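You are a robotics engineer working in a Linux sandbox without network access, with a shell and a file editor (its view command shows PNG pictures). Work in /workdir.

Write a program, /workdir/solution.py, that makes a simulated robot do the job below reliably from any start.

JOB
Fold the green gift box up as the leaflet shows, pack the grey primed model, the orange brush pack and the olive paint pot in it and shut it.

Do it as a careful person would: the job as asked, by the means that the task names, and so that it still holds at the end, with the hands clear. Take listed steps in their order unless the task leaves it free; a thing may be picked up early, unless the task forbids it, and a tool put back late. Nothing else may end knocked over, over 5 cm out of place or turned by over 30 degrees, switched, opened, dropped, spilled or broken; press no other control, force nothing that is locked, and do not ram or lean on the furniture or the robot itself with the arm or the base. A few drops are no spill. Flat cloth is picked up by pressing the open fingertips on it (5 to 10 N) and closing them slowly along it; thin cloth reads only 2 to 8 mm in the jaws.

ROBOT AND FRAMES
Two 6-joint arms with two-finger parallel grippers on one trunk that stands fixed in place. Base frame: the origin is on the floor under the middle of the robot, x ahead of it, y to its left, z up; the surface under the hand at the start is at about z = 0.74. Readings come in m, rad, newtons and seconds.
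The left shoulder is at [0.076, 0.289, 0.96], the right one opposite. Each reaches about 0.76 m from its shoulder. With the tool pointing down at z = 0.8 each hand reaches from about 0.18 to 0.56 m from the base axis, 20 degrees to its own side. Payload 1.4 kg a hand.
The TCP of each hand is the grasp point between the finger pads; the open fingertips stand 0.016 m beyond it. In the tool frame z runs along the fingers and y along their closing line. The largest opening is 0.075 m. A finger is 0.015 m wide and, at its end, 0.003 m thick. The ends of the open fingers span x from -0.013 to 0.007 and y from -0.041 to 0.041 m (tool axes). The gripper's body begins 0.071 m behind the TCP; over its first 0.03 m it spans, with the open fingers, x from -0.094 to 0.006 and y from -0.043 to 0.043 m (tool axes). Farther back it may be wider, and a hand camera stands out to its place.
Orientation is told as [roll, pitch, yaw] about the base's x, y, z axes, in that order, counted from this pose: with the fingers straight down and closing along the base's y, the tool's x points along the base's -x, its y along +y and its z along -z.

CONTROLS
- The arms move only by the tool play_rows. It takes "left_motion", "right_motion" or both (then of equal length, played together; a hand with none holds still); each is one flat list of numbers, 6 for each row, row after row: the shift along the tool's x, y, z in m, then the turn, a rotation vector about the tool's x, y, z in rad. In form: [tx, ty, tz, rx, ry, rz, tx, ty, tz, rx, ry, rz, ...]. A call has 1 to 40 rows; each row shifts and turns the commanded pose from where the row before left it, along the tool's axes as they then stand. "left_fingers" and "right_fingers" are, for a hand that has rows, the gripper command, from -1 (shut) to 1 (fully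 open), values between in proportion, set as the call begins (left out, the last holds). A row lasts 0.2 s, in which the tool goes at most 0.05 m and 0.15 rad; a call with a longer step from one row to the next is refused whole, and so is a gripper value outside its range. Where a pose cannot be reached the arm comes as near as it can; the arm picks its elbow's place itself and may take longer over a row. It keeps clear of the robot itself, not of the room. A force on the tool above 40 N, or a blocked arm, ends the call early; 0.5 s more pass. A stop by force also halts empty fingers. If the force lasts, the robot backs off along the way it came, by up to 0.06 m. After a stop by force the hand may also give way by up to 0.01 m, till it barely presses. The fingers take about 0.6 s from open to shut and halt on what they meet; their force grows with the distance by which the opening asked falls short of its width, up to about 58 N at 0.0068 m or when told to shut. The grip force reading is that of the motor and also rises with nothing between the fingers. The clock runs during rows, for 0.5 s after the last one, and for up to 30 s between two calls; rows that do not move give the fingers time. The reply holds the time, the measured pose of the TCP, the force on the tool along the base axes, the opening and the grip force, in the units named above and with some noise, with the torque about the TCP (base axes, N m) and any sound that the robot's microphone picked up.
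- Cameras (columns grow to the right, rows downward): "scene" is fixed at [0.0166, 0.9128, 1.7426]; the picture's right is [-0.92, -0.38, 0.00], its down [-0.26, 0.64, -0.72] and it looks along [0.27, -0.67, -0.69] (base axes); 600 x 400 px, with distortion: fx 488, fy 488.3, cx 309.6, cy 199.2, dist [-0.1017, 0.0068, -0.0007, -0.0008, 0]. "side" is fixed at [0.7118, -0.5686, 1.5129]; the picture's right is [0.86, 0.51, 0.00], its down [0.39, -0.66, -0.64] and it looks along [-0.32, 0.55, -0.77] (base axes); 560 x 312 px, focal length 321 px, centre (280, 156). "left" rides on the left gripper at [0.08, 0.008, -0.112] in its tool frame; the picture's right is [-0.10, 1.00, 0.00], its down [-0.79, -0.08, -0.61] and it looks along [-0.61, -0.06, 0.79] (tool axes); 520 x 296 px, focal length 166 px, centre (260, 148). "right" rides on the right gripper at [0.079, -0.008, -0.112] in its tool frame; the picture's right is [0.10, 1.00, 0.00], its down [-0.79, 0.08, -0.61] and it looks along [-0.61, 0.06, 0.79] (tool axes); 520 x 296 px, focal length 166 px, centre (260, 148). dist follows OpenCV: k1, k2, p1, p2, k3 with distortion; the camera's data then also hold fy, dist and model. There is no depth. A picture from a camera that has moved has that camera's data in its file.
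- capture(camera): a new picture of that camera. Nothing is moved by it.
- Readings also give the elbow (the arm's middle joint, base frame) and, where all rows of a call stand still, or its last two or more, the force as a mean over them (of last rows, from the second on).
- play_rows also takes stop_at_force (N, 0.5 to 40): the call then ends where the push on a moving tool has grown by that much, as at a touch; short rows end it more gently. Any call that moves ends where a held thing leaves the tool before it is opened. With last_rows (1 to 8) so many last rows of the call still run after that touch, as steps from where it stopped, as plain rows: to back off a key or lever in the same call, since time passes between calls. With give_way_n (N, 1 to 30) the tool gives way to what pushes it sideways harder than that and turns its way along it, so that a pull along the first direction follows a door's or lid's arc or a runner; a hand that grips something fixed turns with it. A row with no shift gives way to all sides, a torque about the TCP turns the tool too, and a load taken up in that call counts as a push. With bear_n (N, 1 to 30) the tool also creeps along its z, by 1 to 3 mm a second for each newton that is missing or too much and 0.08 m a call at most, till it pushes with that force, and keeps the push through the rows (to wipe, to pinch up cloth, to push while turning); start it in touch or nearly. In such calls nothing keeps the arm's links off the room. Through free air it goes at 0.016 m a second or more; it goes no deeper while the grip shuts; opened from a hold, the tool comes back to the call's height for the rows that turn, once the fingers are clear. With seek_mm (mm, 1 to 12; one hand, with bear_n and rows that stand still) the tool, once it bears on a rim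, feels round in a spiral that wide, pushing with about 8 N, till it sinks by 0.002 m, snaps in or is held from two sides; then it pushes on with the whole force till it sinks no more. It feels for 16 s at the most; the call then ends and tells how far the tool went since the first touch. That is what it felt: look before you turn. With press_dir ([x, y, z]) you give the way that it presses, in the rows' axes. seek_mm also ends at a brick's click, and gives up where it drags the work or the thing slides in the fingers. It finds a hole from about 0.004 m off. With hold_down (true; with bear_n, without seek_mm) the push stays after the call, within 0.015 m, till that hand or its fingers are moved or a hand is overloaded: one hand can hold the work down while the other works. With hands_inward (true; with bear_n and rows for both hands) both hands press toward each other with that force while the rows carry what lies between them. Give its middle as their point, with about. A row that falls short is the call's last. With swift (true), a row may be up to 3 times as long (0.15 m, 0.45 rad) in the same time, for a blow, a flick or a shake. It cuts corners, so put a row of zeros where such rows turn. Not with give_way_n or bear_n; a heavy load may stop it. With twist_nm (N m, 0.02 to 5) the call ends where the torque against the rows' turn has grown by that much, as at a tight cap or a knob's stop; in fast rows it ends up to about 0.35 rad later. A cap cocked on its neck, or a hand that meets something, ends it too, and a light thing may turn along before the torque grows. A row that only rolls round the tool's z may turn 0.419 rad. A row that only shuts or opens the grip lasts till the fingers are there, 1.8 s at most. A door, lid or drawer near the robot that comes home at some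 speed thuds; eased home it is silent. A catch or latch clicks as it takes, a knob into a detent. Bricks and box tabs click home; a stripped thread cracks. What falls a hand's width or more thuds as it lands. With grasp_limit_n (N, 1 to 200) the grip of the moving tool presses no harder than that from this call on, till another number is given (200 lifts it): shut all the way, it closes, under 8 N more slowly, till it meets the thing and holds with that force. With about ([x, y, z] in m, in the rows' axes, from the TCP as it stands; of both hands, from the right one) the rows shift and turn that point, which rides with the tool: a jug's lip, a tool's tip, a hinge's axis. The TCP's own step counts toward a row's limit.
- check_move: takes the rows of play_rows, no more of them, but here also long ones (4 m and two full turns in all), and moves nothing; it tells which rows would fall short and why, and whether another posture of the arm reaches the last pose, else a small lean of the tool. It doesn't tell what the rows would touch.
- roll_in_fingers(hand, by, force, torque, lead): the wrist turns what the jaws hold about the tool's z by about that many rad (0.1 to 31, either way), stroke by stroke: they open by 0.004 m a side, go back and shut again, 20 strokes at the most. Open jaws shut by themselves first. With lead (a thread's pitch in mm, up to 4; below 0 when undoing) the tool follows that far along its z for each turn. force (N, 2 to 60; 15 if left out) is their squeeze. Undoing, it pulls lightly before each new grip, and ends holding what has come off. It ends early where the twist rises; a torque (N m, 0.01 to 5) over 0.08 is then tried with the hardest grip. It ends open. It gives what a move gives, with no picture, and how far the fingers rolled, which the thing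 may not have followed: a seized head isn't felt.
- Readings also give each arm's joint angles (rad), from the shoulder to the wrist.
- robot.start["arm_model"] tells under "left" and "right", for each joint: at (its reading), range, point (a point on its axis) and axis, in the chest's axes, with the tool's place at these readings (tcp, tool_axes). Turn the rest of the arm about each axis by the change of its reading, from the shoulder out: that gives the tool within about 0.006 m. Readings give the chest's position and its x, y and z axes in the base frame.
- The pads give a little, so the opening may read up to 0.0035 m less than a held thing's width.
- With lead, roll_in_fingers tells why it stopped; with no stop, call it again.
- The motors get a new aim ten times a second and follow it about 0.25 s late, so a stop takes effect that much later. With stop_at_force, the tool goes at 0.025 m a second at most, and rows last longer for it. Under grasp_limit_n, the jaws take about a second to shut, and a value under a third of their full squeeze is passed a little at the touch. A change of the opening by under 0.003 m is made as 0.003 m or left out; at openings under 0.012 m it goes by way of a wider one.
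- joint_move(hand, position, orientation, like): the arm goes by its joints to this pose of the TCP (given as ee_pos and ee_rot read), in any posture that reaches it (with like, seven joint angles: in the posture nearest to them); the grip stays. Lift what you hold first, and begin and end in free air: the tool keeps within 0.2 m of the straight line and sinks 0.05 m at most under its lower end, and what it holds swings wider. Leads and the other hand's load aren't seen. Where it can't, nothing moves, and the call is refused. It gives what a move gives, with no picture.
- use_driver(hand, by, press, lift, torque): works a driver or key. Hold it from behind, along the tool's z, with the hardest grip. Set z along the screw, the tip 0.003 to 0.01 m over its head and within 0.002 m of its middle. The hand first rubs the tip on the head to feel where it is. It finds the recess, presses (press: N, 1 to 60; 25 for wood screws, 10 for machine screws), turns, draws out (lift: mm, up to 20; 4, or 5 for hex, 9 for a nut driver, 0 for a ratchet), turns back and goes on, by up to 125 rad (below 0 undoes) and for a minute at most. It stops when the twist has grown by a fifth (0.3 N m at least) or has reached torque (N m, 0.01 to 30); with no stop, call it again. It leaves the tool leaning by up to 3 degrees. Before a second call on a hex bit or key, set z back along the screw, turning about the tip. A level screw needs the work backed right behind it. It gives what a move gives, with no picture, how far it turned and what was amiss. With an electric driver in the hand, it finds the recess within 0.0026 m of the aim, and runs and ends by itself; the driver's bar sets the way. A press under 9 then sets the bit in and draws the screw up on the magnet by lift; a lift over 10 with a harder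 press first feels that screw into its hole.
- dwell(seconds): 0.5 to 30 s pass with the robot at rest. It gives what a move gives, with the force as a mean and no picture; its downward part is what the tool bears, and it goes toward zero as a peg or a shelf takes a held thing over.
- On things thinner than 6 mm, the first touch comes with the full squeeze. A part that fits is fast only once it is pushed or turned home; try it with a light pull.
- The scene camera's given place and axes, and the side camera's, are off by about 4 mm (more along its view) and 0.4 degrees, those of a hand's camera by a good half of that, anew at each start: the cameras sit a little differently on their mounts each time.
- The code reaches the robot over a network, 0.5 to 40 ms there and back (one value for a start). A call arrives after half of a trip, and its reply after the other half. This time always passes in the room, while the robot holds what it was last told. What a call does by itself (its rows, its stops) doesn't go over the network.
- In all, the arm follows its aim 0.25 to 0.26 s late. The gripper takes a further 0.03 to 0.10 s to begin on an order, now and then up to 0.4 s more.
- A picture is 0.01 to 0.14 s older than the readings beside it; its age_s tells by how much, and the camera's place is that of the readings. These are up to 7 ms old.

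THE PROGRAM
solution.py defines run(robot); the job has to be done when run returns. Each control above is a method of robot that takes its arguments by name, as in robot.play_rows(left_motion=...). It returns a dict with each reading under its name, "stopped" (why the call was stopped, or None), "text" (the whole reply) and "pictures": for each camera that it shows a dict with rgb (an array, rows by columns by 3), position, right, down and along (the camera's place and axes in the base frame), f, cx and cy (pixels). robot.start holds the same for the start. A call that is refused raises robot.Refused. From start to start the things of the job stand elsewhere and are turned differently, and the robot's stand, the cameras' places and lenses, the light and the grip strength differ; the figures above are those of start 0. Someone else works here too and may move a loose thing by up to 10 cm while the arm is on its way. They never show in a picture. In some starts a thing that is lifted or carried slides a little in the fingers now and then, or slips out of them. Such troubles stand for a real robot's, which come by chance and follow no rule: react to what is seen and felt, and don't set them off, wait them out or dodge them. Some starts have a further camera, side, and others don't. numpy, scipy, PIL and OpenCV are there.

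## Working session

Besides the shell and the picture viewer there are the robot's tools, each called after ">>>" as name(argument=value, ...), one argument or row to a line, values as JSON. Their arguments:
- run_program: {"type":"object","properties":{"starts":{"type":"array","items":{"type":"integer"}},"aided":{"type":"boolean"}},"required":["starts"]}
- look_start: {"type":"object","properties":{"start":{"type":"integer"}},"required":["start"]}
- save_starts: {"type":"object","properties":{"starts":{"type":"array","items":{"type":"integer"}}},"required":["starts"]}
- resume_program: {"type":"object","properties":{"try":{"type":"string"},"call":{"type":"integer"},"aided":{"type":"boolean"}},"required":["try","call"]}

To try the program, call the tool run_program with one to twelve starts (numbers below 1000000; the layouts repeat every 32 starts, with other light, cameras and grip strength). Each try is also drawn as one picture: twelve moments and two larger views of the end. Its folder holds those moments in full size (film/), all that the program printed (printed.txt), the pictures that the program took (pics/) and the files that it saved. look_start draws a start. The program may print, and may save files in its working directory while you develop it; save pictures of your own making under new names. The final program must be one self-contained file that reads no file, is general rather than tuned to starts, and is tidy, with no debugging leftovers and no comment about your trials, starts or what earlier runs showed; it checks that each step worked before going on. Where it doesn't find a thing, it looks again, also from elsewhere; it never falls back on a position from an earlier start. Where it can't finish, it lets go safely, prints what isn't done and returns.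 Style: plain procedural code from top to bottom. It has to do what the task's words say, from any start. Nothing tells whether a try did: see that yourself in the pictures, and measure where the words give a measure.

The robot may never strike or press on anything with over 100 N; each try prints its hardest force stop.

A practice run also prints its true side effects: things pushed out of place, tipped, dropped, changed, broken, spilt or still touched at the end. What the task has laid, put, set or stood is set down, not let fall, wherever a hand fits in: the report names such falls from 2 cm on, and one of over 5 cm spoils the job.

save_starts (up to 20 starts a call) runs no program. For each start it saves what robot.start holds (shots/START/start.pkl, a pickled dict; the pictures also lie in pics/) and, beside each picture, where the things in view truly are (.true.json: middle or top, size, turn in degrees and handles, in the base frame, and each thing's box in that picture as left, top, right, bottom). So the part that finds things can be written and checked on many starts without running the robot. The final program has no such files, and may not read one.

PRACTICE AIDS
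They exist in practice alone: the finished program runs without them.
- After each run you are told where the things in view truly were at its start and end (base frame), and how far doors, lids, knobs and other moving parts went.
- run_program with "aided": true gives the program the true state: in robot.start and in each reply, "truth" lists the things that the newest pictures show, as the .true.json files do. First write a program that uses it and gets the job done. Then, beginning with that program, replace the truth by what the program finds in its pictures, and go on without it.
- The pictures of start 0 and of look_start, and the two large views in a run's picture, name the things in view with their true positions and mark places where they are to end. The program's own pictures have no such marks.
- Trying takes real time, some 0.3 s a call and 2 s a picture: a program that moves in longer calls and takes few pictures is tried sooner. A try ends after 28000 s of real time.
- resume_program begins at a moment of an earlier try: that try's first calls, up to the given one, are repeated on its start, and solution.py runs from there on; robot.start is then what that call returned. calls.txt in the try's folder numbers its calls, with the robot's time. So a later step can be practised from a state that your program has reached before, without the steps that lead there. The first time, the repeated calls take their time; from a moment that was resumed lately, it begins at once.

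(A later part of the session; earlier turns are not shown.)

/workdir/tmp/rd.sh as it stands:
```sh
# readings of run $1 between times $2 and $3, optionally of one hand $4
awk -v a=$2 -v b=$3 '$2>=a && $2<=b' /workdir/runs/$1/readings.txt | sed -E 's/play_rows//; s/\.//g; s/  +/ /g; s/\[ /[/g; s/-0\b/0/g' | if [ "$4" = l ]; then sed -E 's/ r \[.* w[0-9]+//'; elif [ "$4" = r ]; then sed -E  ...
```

```bash
cd /workdir; for s in 10 14 16; do sed -n '/## 6/,/## 7/p' runs/111_start$s/log.txt | grep -v glance | sed -E 's/off \[[^]]*\]//; s/ NB=[0-9()]+ FB=[0-9()]+//; s/  +/ /g; s/\[.roll_in.*//' | cut -c1-140; done; t=$(grep -m1 roll_in runs/111_start16/log.txt | cut -ds -f1); sh tmp/rd.sh 111_start16 $((t+12)) $((t+70)) r
```

```text
813s ## 6 lock_front call 362 real 894
813s roll_in
813s prepare r7:0.80 l83:0.80
841s !! Miss spoilt on purpose 
841s let_go
864s look box 0.392 0.016 -12 NS=93 FS=89 NF=63(88) FF=90(86) FW=52 WT=39(51) IW=61(45)
864s roll_in
869s prepare r18:0.80 l83:0.80
 >> play_rows 911.4 heard: click, click
921s look box 0.392 0.016 -12 NS=93 FS=89 NF=90 FF=90 FW=90 WT=89(80) IW=90(99)
921s ## 7 fold_back call 410 real 1005
946s ## 6 lock_front call 417 real 991
946s roll_in
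946s prepare r27:0.80 l83:0.80
976s !! Miss spoilt on purpose 
976s let_go
998s look box 0.393 0.005 -12 NS=92 FS=90 NF=59(88) FF=90(86) FW=53 WT=97(48) IW=-5(48)
998s roll_in
1003s prepare r16:0.80 l83:0.80
1085s !! GiveUp the box was lost from sight ['look:1285']
980s ## 6 lock_front call 449 real 1050
980s roll_in
980s prepare r27:0.80 l83:0.80
1038s look box 0.394 0.035 -6 NS=92 FS=88 NF=80(88) FF=90(86) FW=49 WT=34(49) IW=78(62) NW=0(19)
1038s roll_in
1038s best_place 0.35 [ 0.37 0.02 -0.207]
1058s prepare r26:0.61 l103:0.59
1114s look box 0.393 0.035 -6 NS=93 FS=88 NF=96(88) FF=90(86) FW=52 WT=82(49) IW=25(65) NW=0(19)
1114s roll_in
1120s prepare r6:0.79 l230:0.80
 >> play_rows 1148.7 stopped in row 6 (right hand): the force on the tool passed its limit at 40 N (the readings are from after the stop); t
1149s !! Miss stopped in row 6 (right hand): the force on the tool passed its limit at 40 N (the readings are from after the stop); the comm
1149s let_go
1172s look box 0.394 0.032 -6 NS=93 FS=88 NF=91(88) FF=90(84) FW=42 WT=93(47) IW=14(64) NW=0(19)
1172s roll_in
1172s prepare r27:0.80 l83:0.80
1255s !! GiveUp the box was lost from sight ['look:1285']
456 9931 [391 -94 838] F[4 1 1] w547 
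457 9978 [396 -46 780] F[0 4 6] w551 
458 10084 dwell [395 -46 780] F[0 4 7] w554 
459 10101 [395 -42 765] F[1 6 7] w554 
460 10116 [396 -42 767] F[5 7 1] w554 
461 10161 [396 -29 771] F[-2 -1 1] w88 
462 10187 [396 -29 771] F[-1 0 1] w88 
463 10200 [397 -25 771] F[0 1 0] w201 
464 10212 [394 -30 822] F[0 1 -1] w197 
465 10223 [395 -29 822] F[-1 0 0] w00 
466 10231 [395 -26 823] F[-4 -2 0] w00 
467 10250 [396 -28 808] F[2 1 11] w00 
468 10266 [396 -29 806] F[0 1 19] w00 
469 10281 [394 -30 803] F[0 0 28] w00 
470 10301 [395 -28 849] F[4 2 -1] w00 
471 10320 [396 -29 849] F[1 0 0] w00 
472 10348 [396 -29 849] F[1 0 -1] w00 
474 10379 [329 -22 958] F[-1 0 0] w00 
```

```bash
cd /workdir && wc -l src/*.py && cat src/k_fold.py
```

```text
  230 src/a_arm.py
   80 src/b_card.py
  228 src/c_eyes.py
  149 src/d_plan.py
  197 src/e_move.py
  162 src/f_jobs.py
  138 src/g_survey.py
  109 src/h_look.py
  179 src/i_items.py
  138 src/j_box.py
  253 src/k_fold.py
   99 src/l_main.py
 1962 total
# ---------------------------------------------------------------- folding

def pin(S, way):
    arrive(S, way)
    glance(S, way.hand)
    follow(S, way, [1], 0.03, fix=1)
    follow(S, way, [2, 3], (0.004, 0.02))


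def unpin(S, way):
    follow(S, way, [2, 1, 0], (0.03, 0.01, 0.03))


def grip_card(S, way, k, speed=0.02, still=3):
    follow(S, way, [k], speed, jaws=0, still=still, grasp_limit_n=200)
    if width(S, way.hand) < 0.0008:
        raise Miss('the fingers missed the card')


def release(S, way, jaws):
    play(S, {way.hand: [S.command[way.hand]]}, still=2, jaws=jaws)


def expect(S, name, angle):
    S.creased.add(name)
    S.folds[name] = angle


def fold_over(S, way, name, first):
    """Turns a gripped side up and well past upright, brings it back and lets it go."""
    expect(S, name, 67)
    follow(S, way, range(first, first + 5), 0.012, still=10)
    follow(S, way, range(first + 5, first + 8))
    release(S, way, 0.04)
    follow(S, way, [first + 8])


def grip_side(S, way):
    follow(S, way, [1], fix=1)
    follow(S, way, [2], 0.008)
    grip_card(S, way, 2)


def raise_far_side(S):
    """The near side is pinned and the blank tipped up on that crease by its far edge, which then stays up high enough to be gripped."""
    if S.folds['far side'] > 12:
        way, = prepare(S, 0, far_side_job)
        arrive(S, way)
        grip_side(S, way)
        return fold_over(S, way, 'far side', 3)
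    work, aid = prepare(S, 0, sweep_job)
    pin(S, aid)
    arrive(S, work)
    expect(S, 'far side', 10)
    expect(S, 'near side', 13)
    follow(S, work, [1, 2], (0.03, 0.004))
    follow(S, work, range(3, 12), 0.012, still=8)
    follow(S, work, range(12, 16), 0.015)
    for way in options(S, far_side_job(S, [work.hand]).work, S.box)[:1]:
        follow(S, way, [0], jaws=way.opening)
        grip_side(S, way)
        unpin(S, aid)
        route(S, aid.hand, home(aid.hand))
        return fold_over(S, way, 'far side', 3)
    unpin(S, aid)


def raise_near_side(S):
    work, aid = prepare(S, 0, near_side_job)
    pin(S, aid)
    arrive(S, work)
    follow(S, work, [1], 0.03, fix=1)
    follow(S, work, [2, 3], (0.004, 0.008), still=1)
    grip_card(S, work, 4)
    fold_over(S, work, 'near side', 5)
    unpin(S, aid)


def press_side(S, name):
    """Presses a side far inward for a while, so that it springs back no further than upright."""
    work, aid = prepare(S, 0, press_job, name)
    pin(S, aid)
    arrive(S, work)
    follow(S, work, [1, 2], 0.015)
    steer(S, [(work, [3])], 0.015)
    rest, command = joints_of(S, work, [4, 5])
    play(S, {work.hand: [within_lag(work.hand, *pair) for pair in zip(rest, command + work.extra)]}, 0.015)
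    wait(S, 28)
    expect(S, name, 90)
    for ear in EARS:
        if PANELS[ear].parent == name:
            expect(S, ear, -20)
    follow(S, work, range(6, 10), 0.025)
    unpin(S, aid)


def fold_ear(S, name, top):
    work, aid = prepare(S, 1, ear_job, name, top)
    pin(S, aid)
    arrive(S, work, 0.075 if S.folds[name] < 30 else 0.04)
    glance(S, work.hand)
    follow(S, work, [1])
    grip_card(S, work, 2, 0.006, 2)
    expect(S, name, 0.6 * top)
    follow(S, work, range(3, 7), 0.015, still=2)
    wait(S, 20)
    follow(S, work, [7, 8])
    release(S, work, 0.024)
    follow(S, work, [9], 0.03)
    unpin(S, aid)


def raise_front(S):
    """One hand lifts the box by its near side, so that the other gets a finger under the inner wall and can draw the front wall up."""
    work, aid = prepare(S, 1, front_job)
    arrive(S, aid, 0.035)
    glance(S, aid.hand)
    follow(S, aid, [1])
    grip_card(S, aid, 1)
    follow(S, aid, [2])
    arrive(S, work)
    follow(S, work, [1], fix=1)
    follow(S, work, [2], 0.01)
    grip_card(S, work, 3)
    for name, angle in (('front wall', 56), ('wall top', 5), ('inner wall', 5)):
        expect(S, name, angle)
    together(S, [(aid, [3, 4]), (work, [4, 5])], still=1)
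    together(S, [(aid, [5, 5]), (work, [6, 7])], still=4)
    wait(S, 25)
    follow(S, work, [8, 9])
    release(S, work, 0.04)
    follow(S, work, [10])
    follow(S, aid, [6], still=2)
    release(S, aid, 0.04)
    follow(S, aid, [7])


def straighten(S, name):
    way, = prepare(S, 1, upright_job, name, 94)
    arrive(S, way)
    follow(S, way, [1])
    grip_card(S, way, 2, still=5)
    release(S, way, 0.03)
    follow(S, way, [0])


def roll_in(S):
    """Pushes the front wall upright, rolls the inner wall over the ears, squeezes the two together and presses the tabs into the floor.

    Where the tabs catch on the floor on their way, the squeezed walls are rocked till they lie together."""
    work, aid = prepare(S, 1, roll_job)
    pin(S, aid)
    arrive(S, work)
    follow(S, work, [1, 2])
    follow(S, work, range(3, 9), 0.01)
    wait(S, 10)
    for name in FRONT:
        expect(S, name, 90)
    S.sounds = ''
    follow(S, work, [9], 0.008, still=2)
    follow(S, work, [10], 0.012, still=1)
    follow(S, work, [11], 0.006, jaws=0, grasp_limit_n=24, still=12)
    for squeeze in (24, 30, 40, 50):
        if width(S, work.hand) > 0.0102:
            follow(S, work, [12, 13], 0.01, jaws=0, grasp_limit_n=squeeze, still=4)
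    follow(S, work, [12, 14], 0.01, still=2)
    across = turn(2, S.box[2])[:, 1]
    S.box = S.box + across * ((felt(S, work.hand)[0] - work.poses[0][14]) @ across)
    release(S, work, 0.02)
    follow(S, work, [15])
    follow(S, work, [16], jaws=0, grasp_limit_n=200, still=2, fix=1)
    for k in (17, 18, 19):
        if 'click' not in S.sounds:
            follow(S, work, [k], 0.01, still=2)
    follow(S, work, [20, 21])
    unpin(S, aid)


def hold_wall(S, way):
    arrive(S, way)
    glance(S, way.hand)
    follow(S, way, [1], fix=1)
    grip_card(S, way, 1)


def leave_wall(S, way):
    follow(S, way, [1])
    release(S, way, 0.035)
    follow(S, way, [0])


def raise_back(S):
    """One hand tips the tray on its front crease, so that the other can take the flap and draw lid and back wall up."""
    work, aid = prepare(S, 1, back_job)
    hold_wall(S, aid)
    follow(S, aid, [2, 3], 0.015, still=2)
    S.folds['pitch'] = 25
    try:
        arrive(S, work, 0.075)
    finally:
        del S.folds['pitch']
    follow(S, work, [1], 0.015)
    grip_card(S, work, 1)
    for name, angle in (('back wall', 42), ('lid', 0), ('flap', 0)):
        expect(S, name, angle)
    together(S, [(aid, [4, 5]), (work, [2, 3])])
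    follow(S, work, range(4, 8), still=2)
    wait(S, 25)
    follow(S, work, [8, 9])
    release(S, work, 0.05)
    follow(S, work, [10])
    leave_wall(S, aid)


def twist(S, name, top, seconds):
    """Grips a wing or the flap and turns it about its crease to top, while the other hand holds the box down."""
    first = 35 if name == 'flap' and S.folds[name] < 25 else min(S.folds[name] + 45, 100)
    work, aid = prepare(S, 2, twist_job, name, first, top, (0, -30, 30) if name == 'flap' else (0, 20, -22))
    hold_wall(S, aid)
    follow(S, aid, [2])
    arrive(S, work, 0.075)
    follow(S, work, [1], still=1)
    grip_card(S, work, 2, 0.004)
    expect(S, name, (0.59 if seconds else 0.5) * top)
    follow(S, work, [3, 4], still=2)
    if seconds:
        wait(S, seconds)
    follow(S, work, [5, 6])
    release(S, work, 0.03)
    follow(S, work, [7])
    leave_wall(S, aid)


def shut(S):
    """One hand brings the lid over and backs its wall; the other first holds the box and then tucks the flap in behind the inner wall."""
    work, aid = prepare(S, 2, shut_job)
    arrive(S, aid)
    follow(S, aid, [1], still=2, fix=1)
    follow(S, aid, [2, 3], (0.004, 0.02), still=2)
    arrive(S, work, 0.0)
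    for name in ('back wall', 'lid'):
        expect(S, name, 54)
    follow(S, work, range(1, 8), 0.012, still=1)
    follow(S, work, [8], 0.012, jaws=0.072, still=1)
    follow(S, aid, range(4, 8), 0.015)
    follow(S, work, [9, 10], 0.006)
    follow(S, aid, [8])
    steer(S, [(work, [10, 11, 12, 13, 14, 15, 15, 16, 17, 18]), (aid, [9, 10, 11, 12, 13, 14, 15, 15, 16, 17])])
    follow(S, aid, [18], 0.015)
    route(S, aid.hand, home(aid.hand), 0.0)
    follow(S, work, [19], 0.012, still=2)
    wait(S, 25)
    follow(S, work, [20, 21], 0.012)
```

```bash
cd /workdir && cat src/l_main.py && cat src/e_move.py
```

```text
# ---------------------------------------------------------------- the job

def until(S, what, done, action, tries=4, check=look):
    """Does an action, and looks at what came of it, till it has worked."""
    S.tried = []
    for S.tries in range(tries + 1):
        try:
            if S.tries and check:
                check(S)
            if done():
                return
            if S.tries < tries:
                action()
        except Miss:
            let_go(S)
    raise GiveUp(f'could not {what}')


def bend(S, name, angle, action, *details):
    """Repeats an action till a crease stands at this angle; the more tries it takes, the less will do."""
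    until(S, f'fold the {name}', lambda: S.folds[name] > angle - 2.5 * S.tries, lambda: action(S, *details), 5)


def get_ready(S):
    settle(S)
    until(S, 'survey the table', lambda: S.surveyed, lambda: survey(S), 2, None)


def clear_table(S):
    until(S, 'set the items aside', lambda: not any(in_the_way(S, name) for name in ITEMS),
          lambda: set_aside(S, [name for name in ITEMS if in_the_way(S, name)]), 12, None)


def place_blank(S):
    rounds = len(S.rounds)
    until(S, 'bring the blank within reach', lambda: len(S.rounds) > rounds, lambda: bring_blank(S), 3, None)


def fold_sides(S):
    bend(S, 'far side', 50, raise_far_side)
    bend(S, 'near side', 50, raise_near_side)
    for name in SIDES:
        bend(S, name, 86, press_side, name)


def fold_ears(S):
    for name, top, least in zip(EARS, (130, 130, 148, 148), (71, 71, 82, 82)):
        bend(S, name, least, fold_ear, name, top)


def fold_front(S):
    bend(S, 'front wall', 39, raise_front)
    for name in SIDES:
        bend(S, name, 85, straighten, name)


def lock_front(S):
    until(S, 'lock the inner wall', lambda: S.folds['front wall'] > 80 and S.folds['inner wall'] > 70 and ('click' in S.sounds or S.tries > 3),
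          lambda: roll_in(S), 5)
    for name in SIDES + FRONT:
        S.folds[name] = 90
        S.creased.discard(name)


def fold_back(S):
    bend(S, 'back wall', 32, raise_back)


def fold_lid(S):
    for name in ('far wing', 'near wing'):
        bend(S, name, 38, twist, name, 105, 0)
        bend(S, name, 86, twist, name, 152, 20)
    bend(S, 'flap', 48, twist, 'flap', 120, 0)


def pack_items(S):
    for name in ITEMS:
        until(S, f'pack the {name}', lambda: is_packed(S, name), lambda: pack(S, name), 8)


def shut_box(S):
    until(S, 'shut the lid', lambda: S.folds['back wall'] > 78 and S.folds['back wall'] + S.folds['lid'] > 170,
          lambda: shut(S) if S.folds['flap'] > 45 else twist(S, 'flap', 120, 0), 6)


STAGES = (get_ready, clear_table, place_blank, fold_sides, fold_ears, fold_front, lock_front, fold_back, fold_lid, pack_items, shut_box)


def run(robot):
    S = begin(robot)
    for k, stage in enumerate(STAGES):
        try:
            stage(S)
        except (GiveUp, robot.Refused) as reason:
            print(f'Stopped: {reason}. Not done:', ', '.join(left.__name__.replace('_', ' ') for left in STAGES[k:]))
            break
    else:
        print('The box is folded, packed and shut.')
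    let_go(S)
# ---------------------------------------------------------------- moving

def rows_through(starts, goals, speed):
    """Rows that lead the commands of one or both arms through lists of joint angles; speed is in m a row."""
    rows, now = {hand: [] for hand in goals}, dict(starts)
    for k, pace in enumerate(np.broadcast_to(speed, max(len(g) for g in goals.values()))):
        ends, count = {hand: g[min(k, len(g) - 1)] for hand, g in goals.items()}, 1
        for hand, end in ends.items():
            p, R = forward(hand, np.linspace(now[hand], end, 9))
            count = max(count, 8 * length(np.diff(p, axis=0)).max() / pace, 8 * Rotation.from_matrix(inverse(R[:-1]) @ R[1:]).magnitude().max() / 0.14)
        for hand, end in ends.items():
            p, R = forward(hand, np.linspace(now[hand], end, int(np.ceil(count)) + 1))
            rows[hand] += np.c_[apply(inverse(R[:-1]), np.diff(p, axis=0)), Rotation.from_matrix(inverse(R[:-1]) @ R[1:]).as_rotvec()].tolist()
            now[hand] = end
    return rows


def play(S, goals, speed=0.02, still=0, jaws=None, **options):
    """Moves one or both arms through lists of joint angles, with the jaws set to this opening as they begin."""
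    rows = {hand: r + [[0.0] * 6] * still for hand, r in rows_through(S.command, goals, speed).items()}
    for hand in goals:
        S.command[hand] = goals[hand][-1]
        if jaws is not None:
            options[hand + '_fingers'] = float(np.clip(jaws / 0.0375 - 1, -1, 1))
    for k in range(0, len(rows[hand]), 40):
        S.reply = S.robot.play_rows(**{h + '_motion': sum(r[k:k + 40], []) for h, r in rows.items()}, **options)
        S.sounds += str(S.reply.get('heard', ''))
        trouble = S.reply['stopped'] or next((f'{key}: {value}' for key, value in S.reply.items() if 'out of reach' in key), None)
        if trouble:
            S.adrift.update(SIDE)
            raise Miss(trouble)


def settle(S):
    """After a stop, makes each arm's command known again, by a move of its joints to where it stands."""
    for hand in sorted(S.adrift):
        p, R = read_pose(S, hand)
        yaw, pitch, roll = Rotation.from_matrix(R @ DOWNWARD).as_euler('ZYX')
        S.command[hand] = read_joints(S, hand)
        try:
            S.reply = S.robot.joint_move(hand=hand, position=p.tolist(), orientation=[roll, pitch, yaw], like=S.reply[hand + '_joint angles'])
            S.adrift.remove(hand)
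        except S.robot.Refused:
            continue


def wait(S, seconds):
    S.reply = S.robot.dwell(seconds=seconds)


def arm_now(S, hand):
    return balls(hand, np.array([S.command[hand], read_joints(S, hand) + S.offset[hand]]), width(S, hand)).reshape(-1, 4)


def obstacles(S, hand):
    return np.concatenate([spheres(standing(card_points(S.box, S.folds)), 0.004), arm_now(S, OTHER[hand]) + [0, 0, 0, 0.012], *item_spheres(S)])


def air(S, hand, q, opening, things):
    """How much free air there is round a hand at these joint angles."""
    b = balls(hand, q + S.offset[hand], opening)
    return np.min([gap(b, things), wall_gap(S, b), body_gap(hand, b) + 0.005, (b[..., 2] - b[..., 3]).min(-1) - TABLE - 0.01], 0)


def route(S, hand, goal, jaws=None, load=NOTHING, **options):
    """Moves a hand through free air to these joint angles, round the card, the things and the other arm.

    The jaws open at once, but close only at the end of the way; load is a held thing in the tool frame."""
    things, start, opening, random = obstacles(S, hand), S.command[hand], max(width(S, hand), jaws or 0), np.random.default_rng(0)

    def cost(vias):
        knots = np.r_[[start], vias, [goal]]
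        path = np.concatenate([np.linspace(a, b, int(np.abs(b - a).max() / 0.06) + 2) for a, b in zip(knots, knots[1:])])
        room, (tcp, R) = air(S, hand, path, opening, things), forward(hand, path + S.offset[hand])
        if len(load):
            b = np.dstack([tcp[:, None] + load[:, :3] @ inverse(R), np.tile(load[:, 3], (len(path), 1))])
            room = np.minimum(room, np.minimum(gap(b, things), wall_gap(S, b))) + 0.015
        need = np.min([0.03 + 0 * room, room[0] + 0.2 * length(tcp - tcp[0]), room[-1] + 0.2 * length(tcp - tcp[-1])], 0)
        lack = np.maximum(need - room, 0)
        return (lack ** 2).sum() * 4000 + length(np.diff(knots, axis=0)).sum() + 100 * np.maximum(0.04 - joint_room(vias), 0).sum(), lack.max()

    def shifted(q, back, rise):
        p, R = forward(hand, q)
        other = backward(hand, p - back * R[:, 2] + max(TABLE + rise - p[2], 0) * UP, R)
        return other if joint_room(other) > 0.04 else q

    ends = [(0, 0), (0.04, 0), (0, 0.09), (0, 0.14), (0.08, 0.2)]
    best = min([np.array([shifted(start, *a), shifted(goal, *b)]) for a in ends for b in ends], key=lambda vias: cost(vias)[0])
    least = cost(best)
    for k in range(300):
        if least[1] < 0.004:
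            break
        trial = best + random.normal(0, (0.12 if len(load) else 0.35) * 0.994 ** k, (2, 6)) * (random.random((2, 6)) < 0.4)
        outcome = cost(trial)
        if outcome[0] < least[0]:
            best, least = trial, outcome
    if jaws is not None and jaws < width(S, hand) - 0.003:
        play(S, {hand: best}, 0.045)
        best, options['still'] = [], 3
    play(S, {hand: [*best, goal]}, 0.02 if len(load) else 0.045, jaws=jaws, **options)


def home(hand):
    return backward(hand, np.array([0.27, 0.42 * SIDE[hand], 1.0]), turn(1, -0.25) @ DOWNWARD)


def camera_joints(S, hand, eye, target, heading):
    """Joint angles that put a hand's camera at eye, with target in the clear part of its picture; heading is where the picture's foot points."""
    ahead = (target - eye) / length(target - eye)[..., None]
    across = np.cross(ahead, -turn(2, heading)[..., 0])
    across /= length(across)[..., None]
    R = np.stack([np.cross(across, ahead), across, ahead], -1) @ turn(1, 0.42)
    return backward(hand, eye - R @ S.mount[hand][0], R) - S.offset[hand]


def view_from(S, hand, eye, target, heading):
    """A list with a view of the table at target from as near to this place and heading (degrees) as is free; empty if nothing near is."""
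    changes = np.stack(grid(np.arange(-0.2, 0.11, 0.04), np.arange(-0.36, 0.37, 0.04), (-0.04, 0, 0.04), (0, -20, 20, -40, 40)), 1)
    changes = changes[np.argsort(length(changes * [1, 1, 1.2, 0.003]))]
    q = camera_joints(S, hand, eye + changes[:, :3], np.r_[target[:2], TABLE], np.radians(heading + changes[:, 3]))
    q = q[joint_room(q) > 0.1][:200]
    free = q[air(S, hand, q, 0.0, obstacles(S, hand)) > 0.035]
    if len(free):
        route(S, hand, free[0], 0.0, still=2, grasp_limit_n=200)
    return [take_view(S, hand) for _ in free[:1]]


def joints_of(S, way, steps):
    """The joint readings and commands for these steps of a way, where the box, or the item that the way is for, now stands."""
    return aim(S, way.hand, *[a[list(steps)] for a in moved(way.poses, way.box, S.box if way.at is None else way.at)])


def within_lag(hand, place, command):
    """The command, drawn so near to the joints' place that the arm does not count as blocked."""
    lag = length(forward(hand, command)[0] - forward(hand, place)[0])
    return place + (command - place) / max(lag / 0.096, 1)


def follow(S, way, steps, speed=0.02, fix=0, **options):
    """Plays steps of a way; fix is how often the joints' friction is then made up for."""
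    rest, command = joints_of(S, way, steps)
    play(S, {way.hand: command}, speed, **options)
    for _ in range(fix):
        now = read_joints(S, way.hand)
        play(S, {way.hand: [within_lag(way.hand, now, S.command[way.hand] + 0.7 * (rest[-1] - now))]}, speed)


def together(S, parts, speed=0.015, **options):
    """Plays steps of two ways at once; parts has each way with its steps."""
    play(S, {way.hand: joints_of(S, way, steps)[1] for way, steps in parts}, speed, **options)


def steer(S, parts, speed=0.008):
    """Like together, but after each move the hands make up for how far they have fallen short, and keep that up from then on."""
    short = {way.hand: 0 for way, _ in parts}
    for k in np.repeat(range(len(parts[0][1])), 2):
        aims = [(way, *np.ravel(joints_of(S, way, [steps[k]])).reshape(2, 6)) for way, steps in parts]
        play(S, {way.hand: [within_lag(way.hand, rest - short[way.hand], command + way.extra)] for way, rest, command in aims}, speed, still=1)
        for way, rest, _ in aims:
            short[way.hand] = rest - read_joints(S, way.hand)
            way.extra += 0.6 * short[way.hand]
            way.extra /= max(1, length(forward(way.hand, rest + way.extra)[0] - forward(way.hand, rest)[0]) / 0.035)


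def make_room(S, way):
    """Sends the other hand away if it is near where this way leads."""
    other = OTHER[way.hand]
    if gap(way.shape.reshape(-1, 4), arm_now(S, other)) < 0.05:
        route(S, other, home(other))


def arrive(S, way, jaws=None):
    route(S, way.hand, joints_of(S, way, [0])[1][0], way.opening if jaws is None else jaws, still=1, grasp_limit_n=200)


def withdraw(S, hand):
    p, R = forward(hand, S.command[hand])
    back = backward(hand, p - 0.05 * R[:, 2] + 0.01 * UP, R)
    if p[2] < TABLE + 0.2 and joint_room(back) > 0.03:
        play(S, {hand: [back]}, 0.015)
    route(S, hand, home(hand))


def let_go(S):
    """After a mishap: takes the load off both hands, opens them a little and draws them back."""
    for attempt in range(5):
        try:
            settle(S)
            for hand in SIDE:
                if attempt == 0:
                    play(S, {hand: [read_joints(S, hand)]}, 0.02, 3, min(width(S, hand) + 0.016, 0.075), grasp_limit_n=200)
            for hand in list(SIDE)[::(-1) ** attempt]:
                withdraw(S, hand)
            if not S.adrift:
                return
        except Miss:
            continue
```

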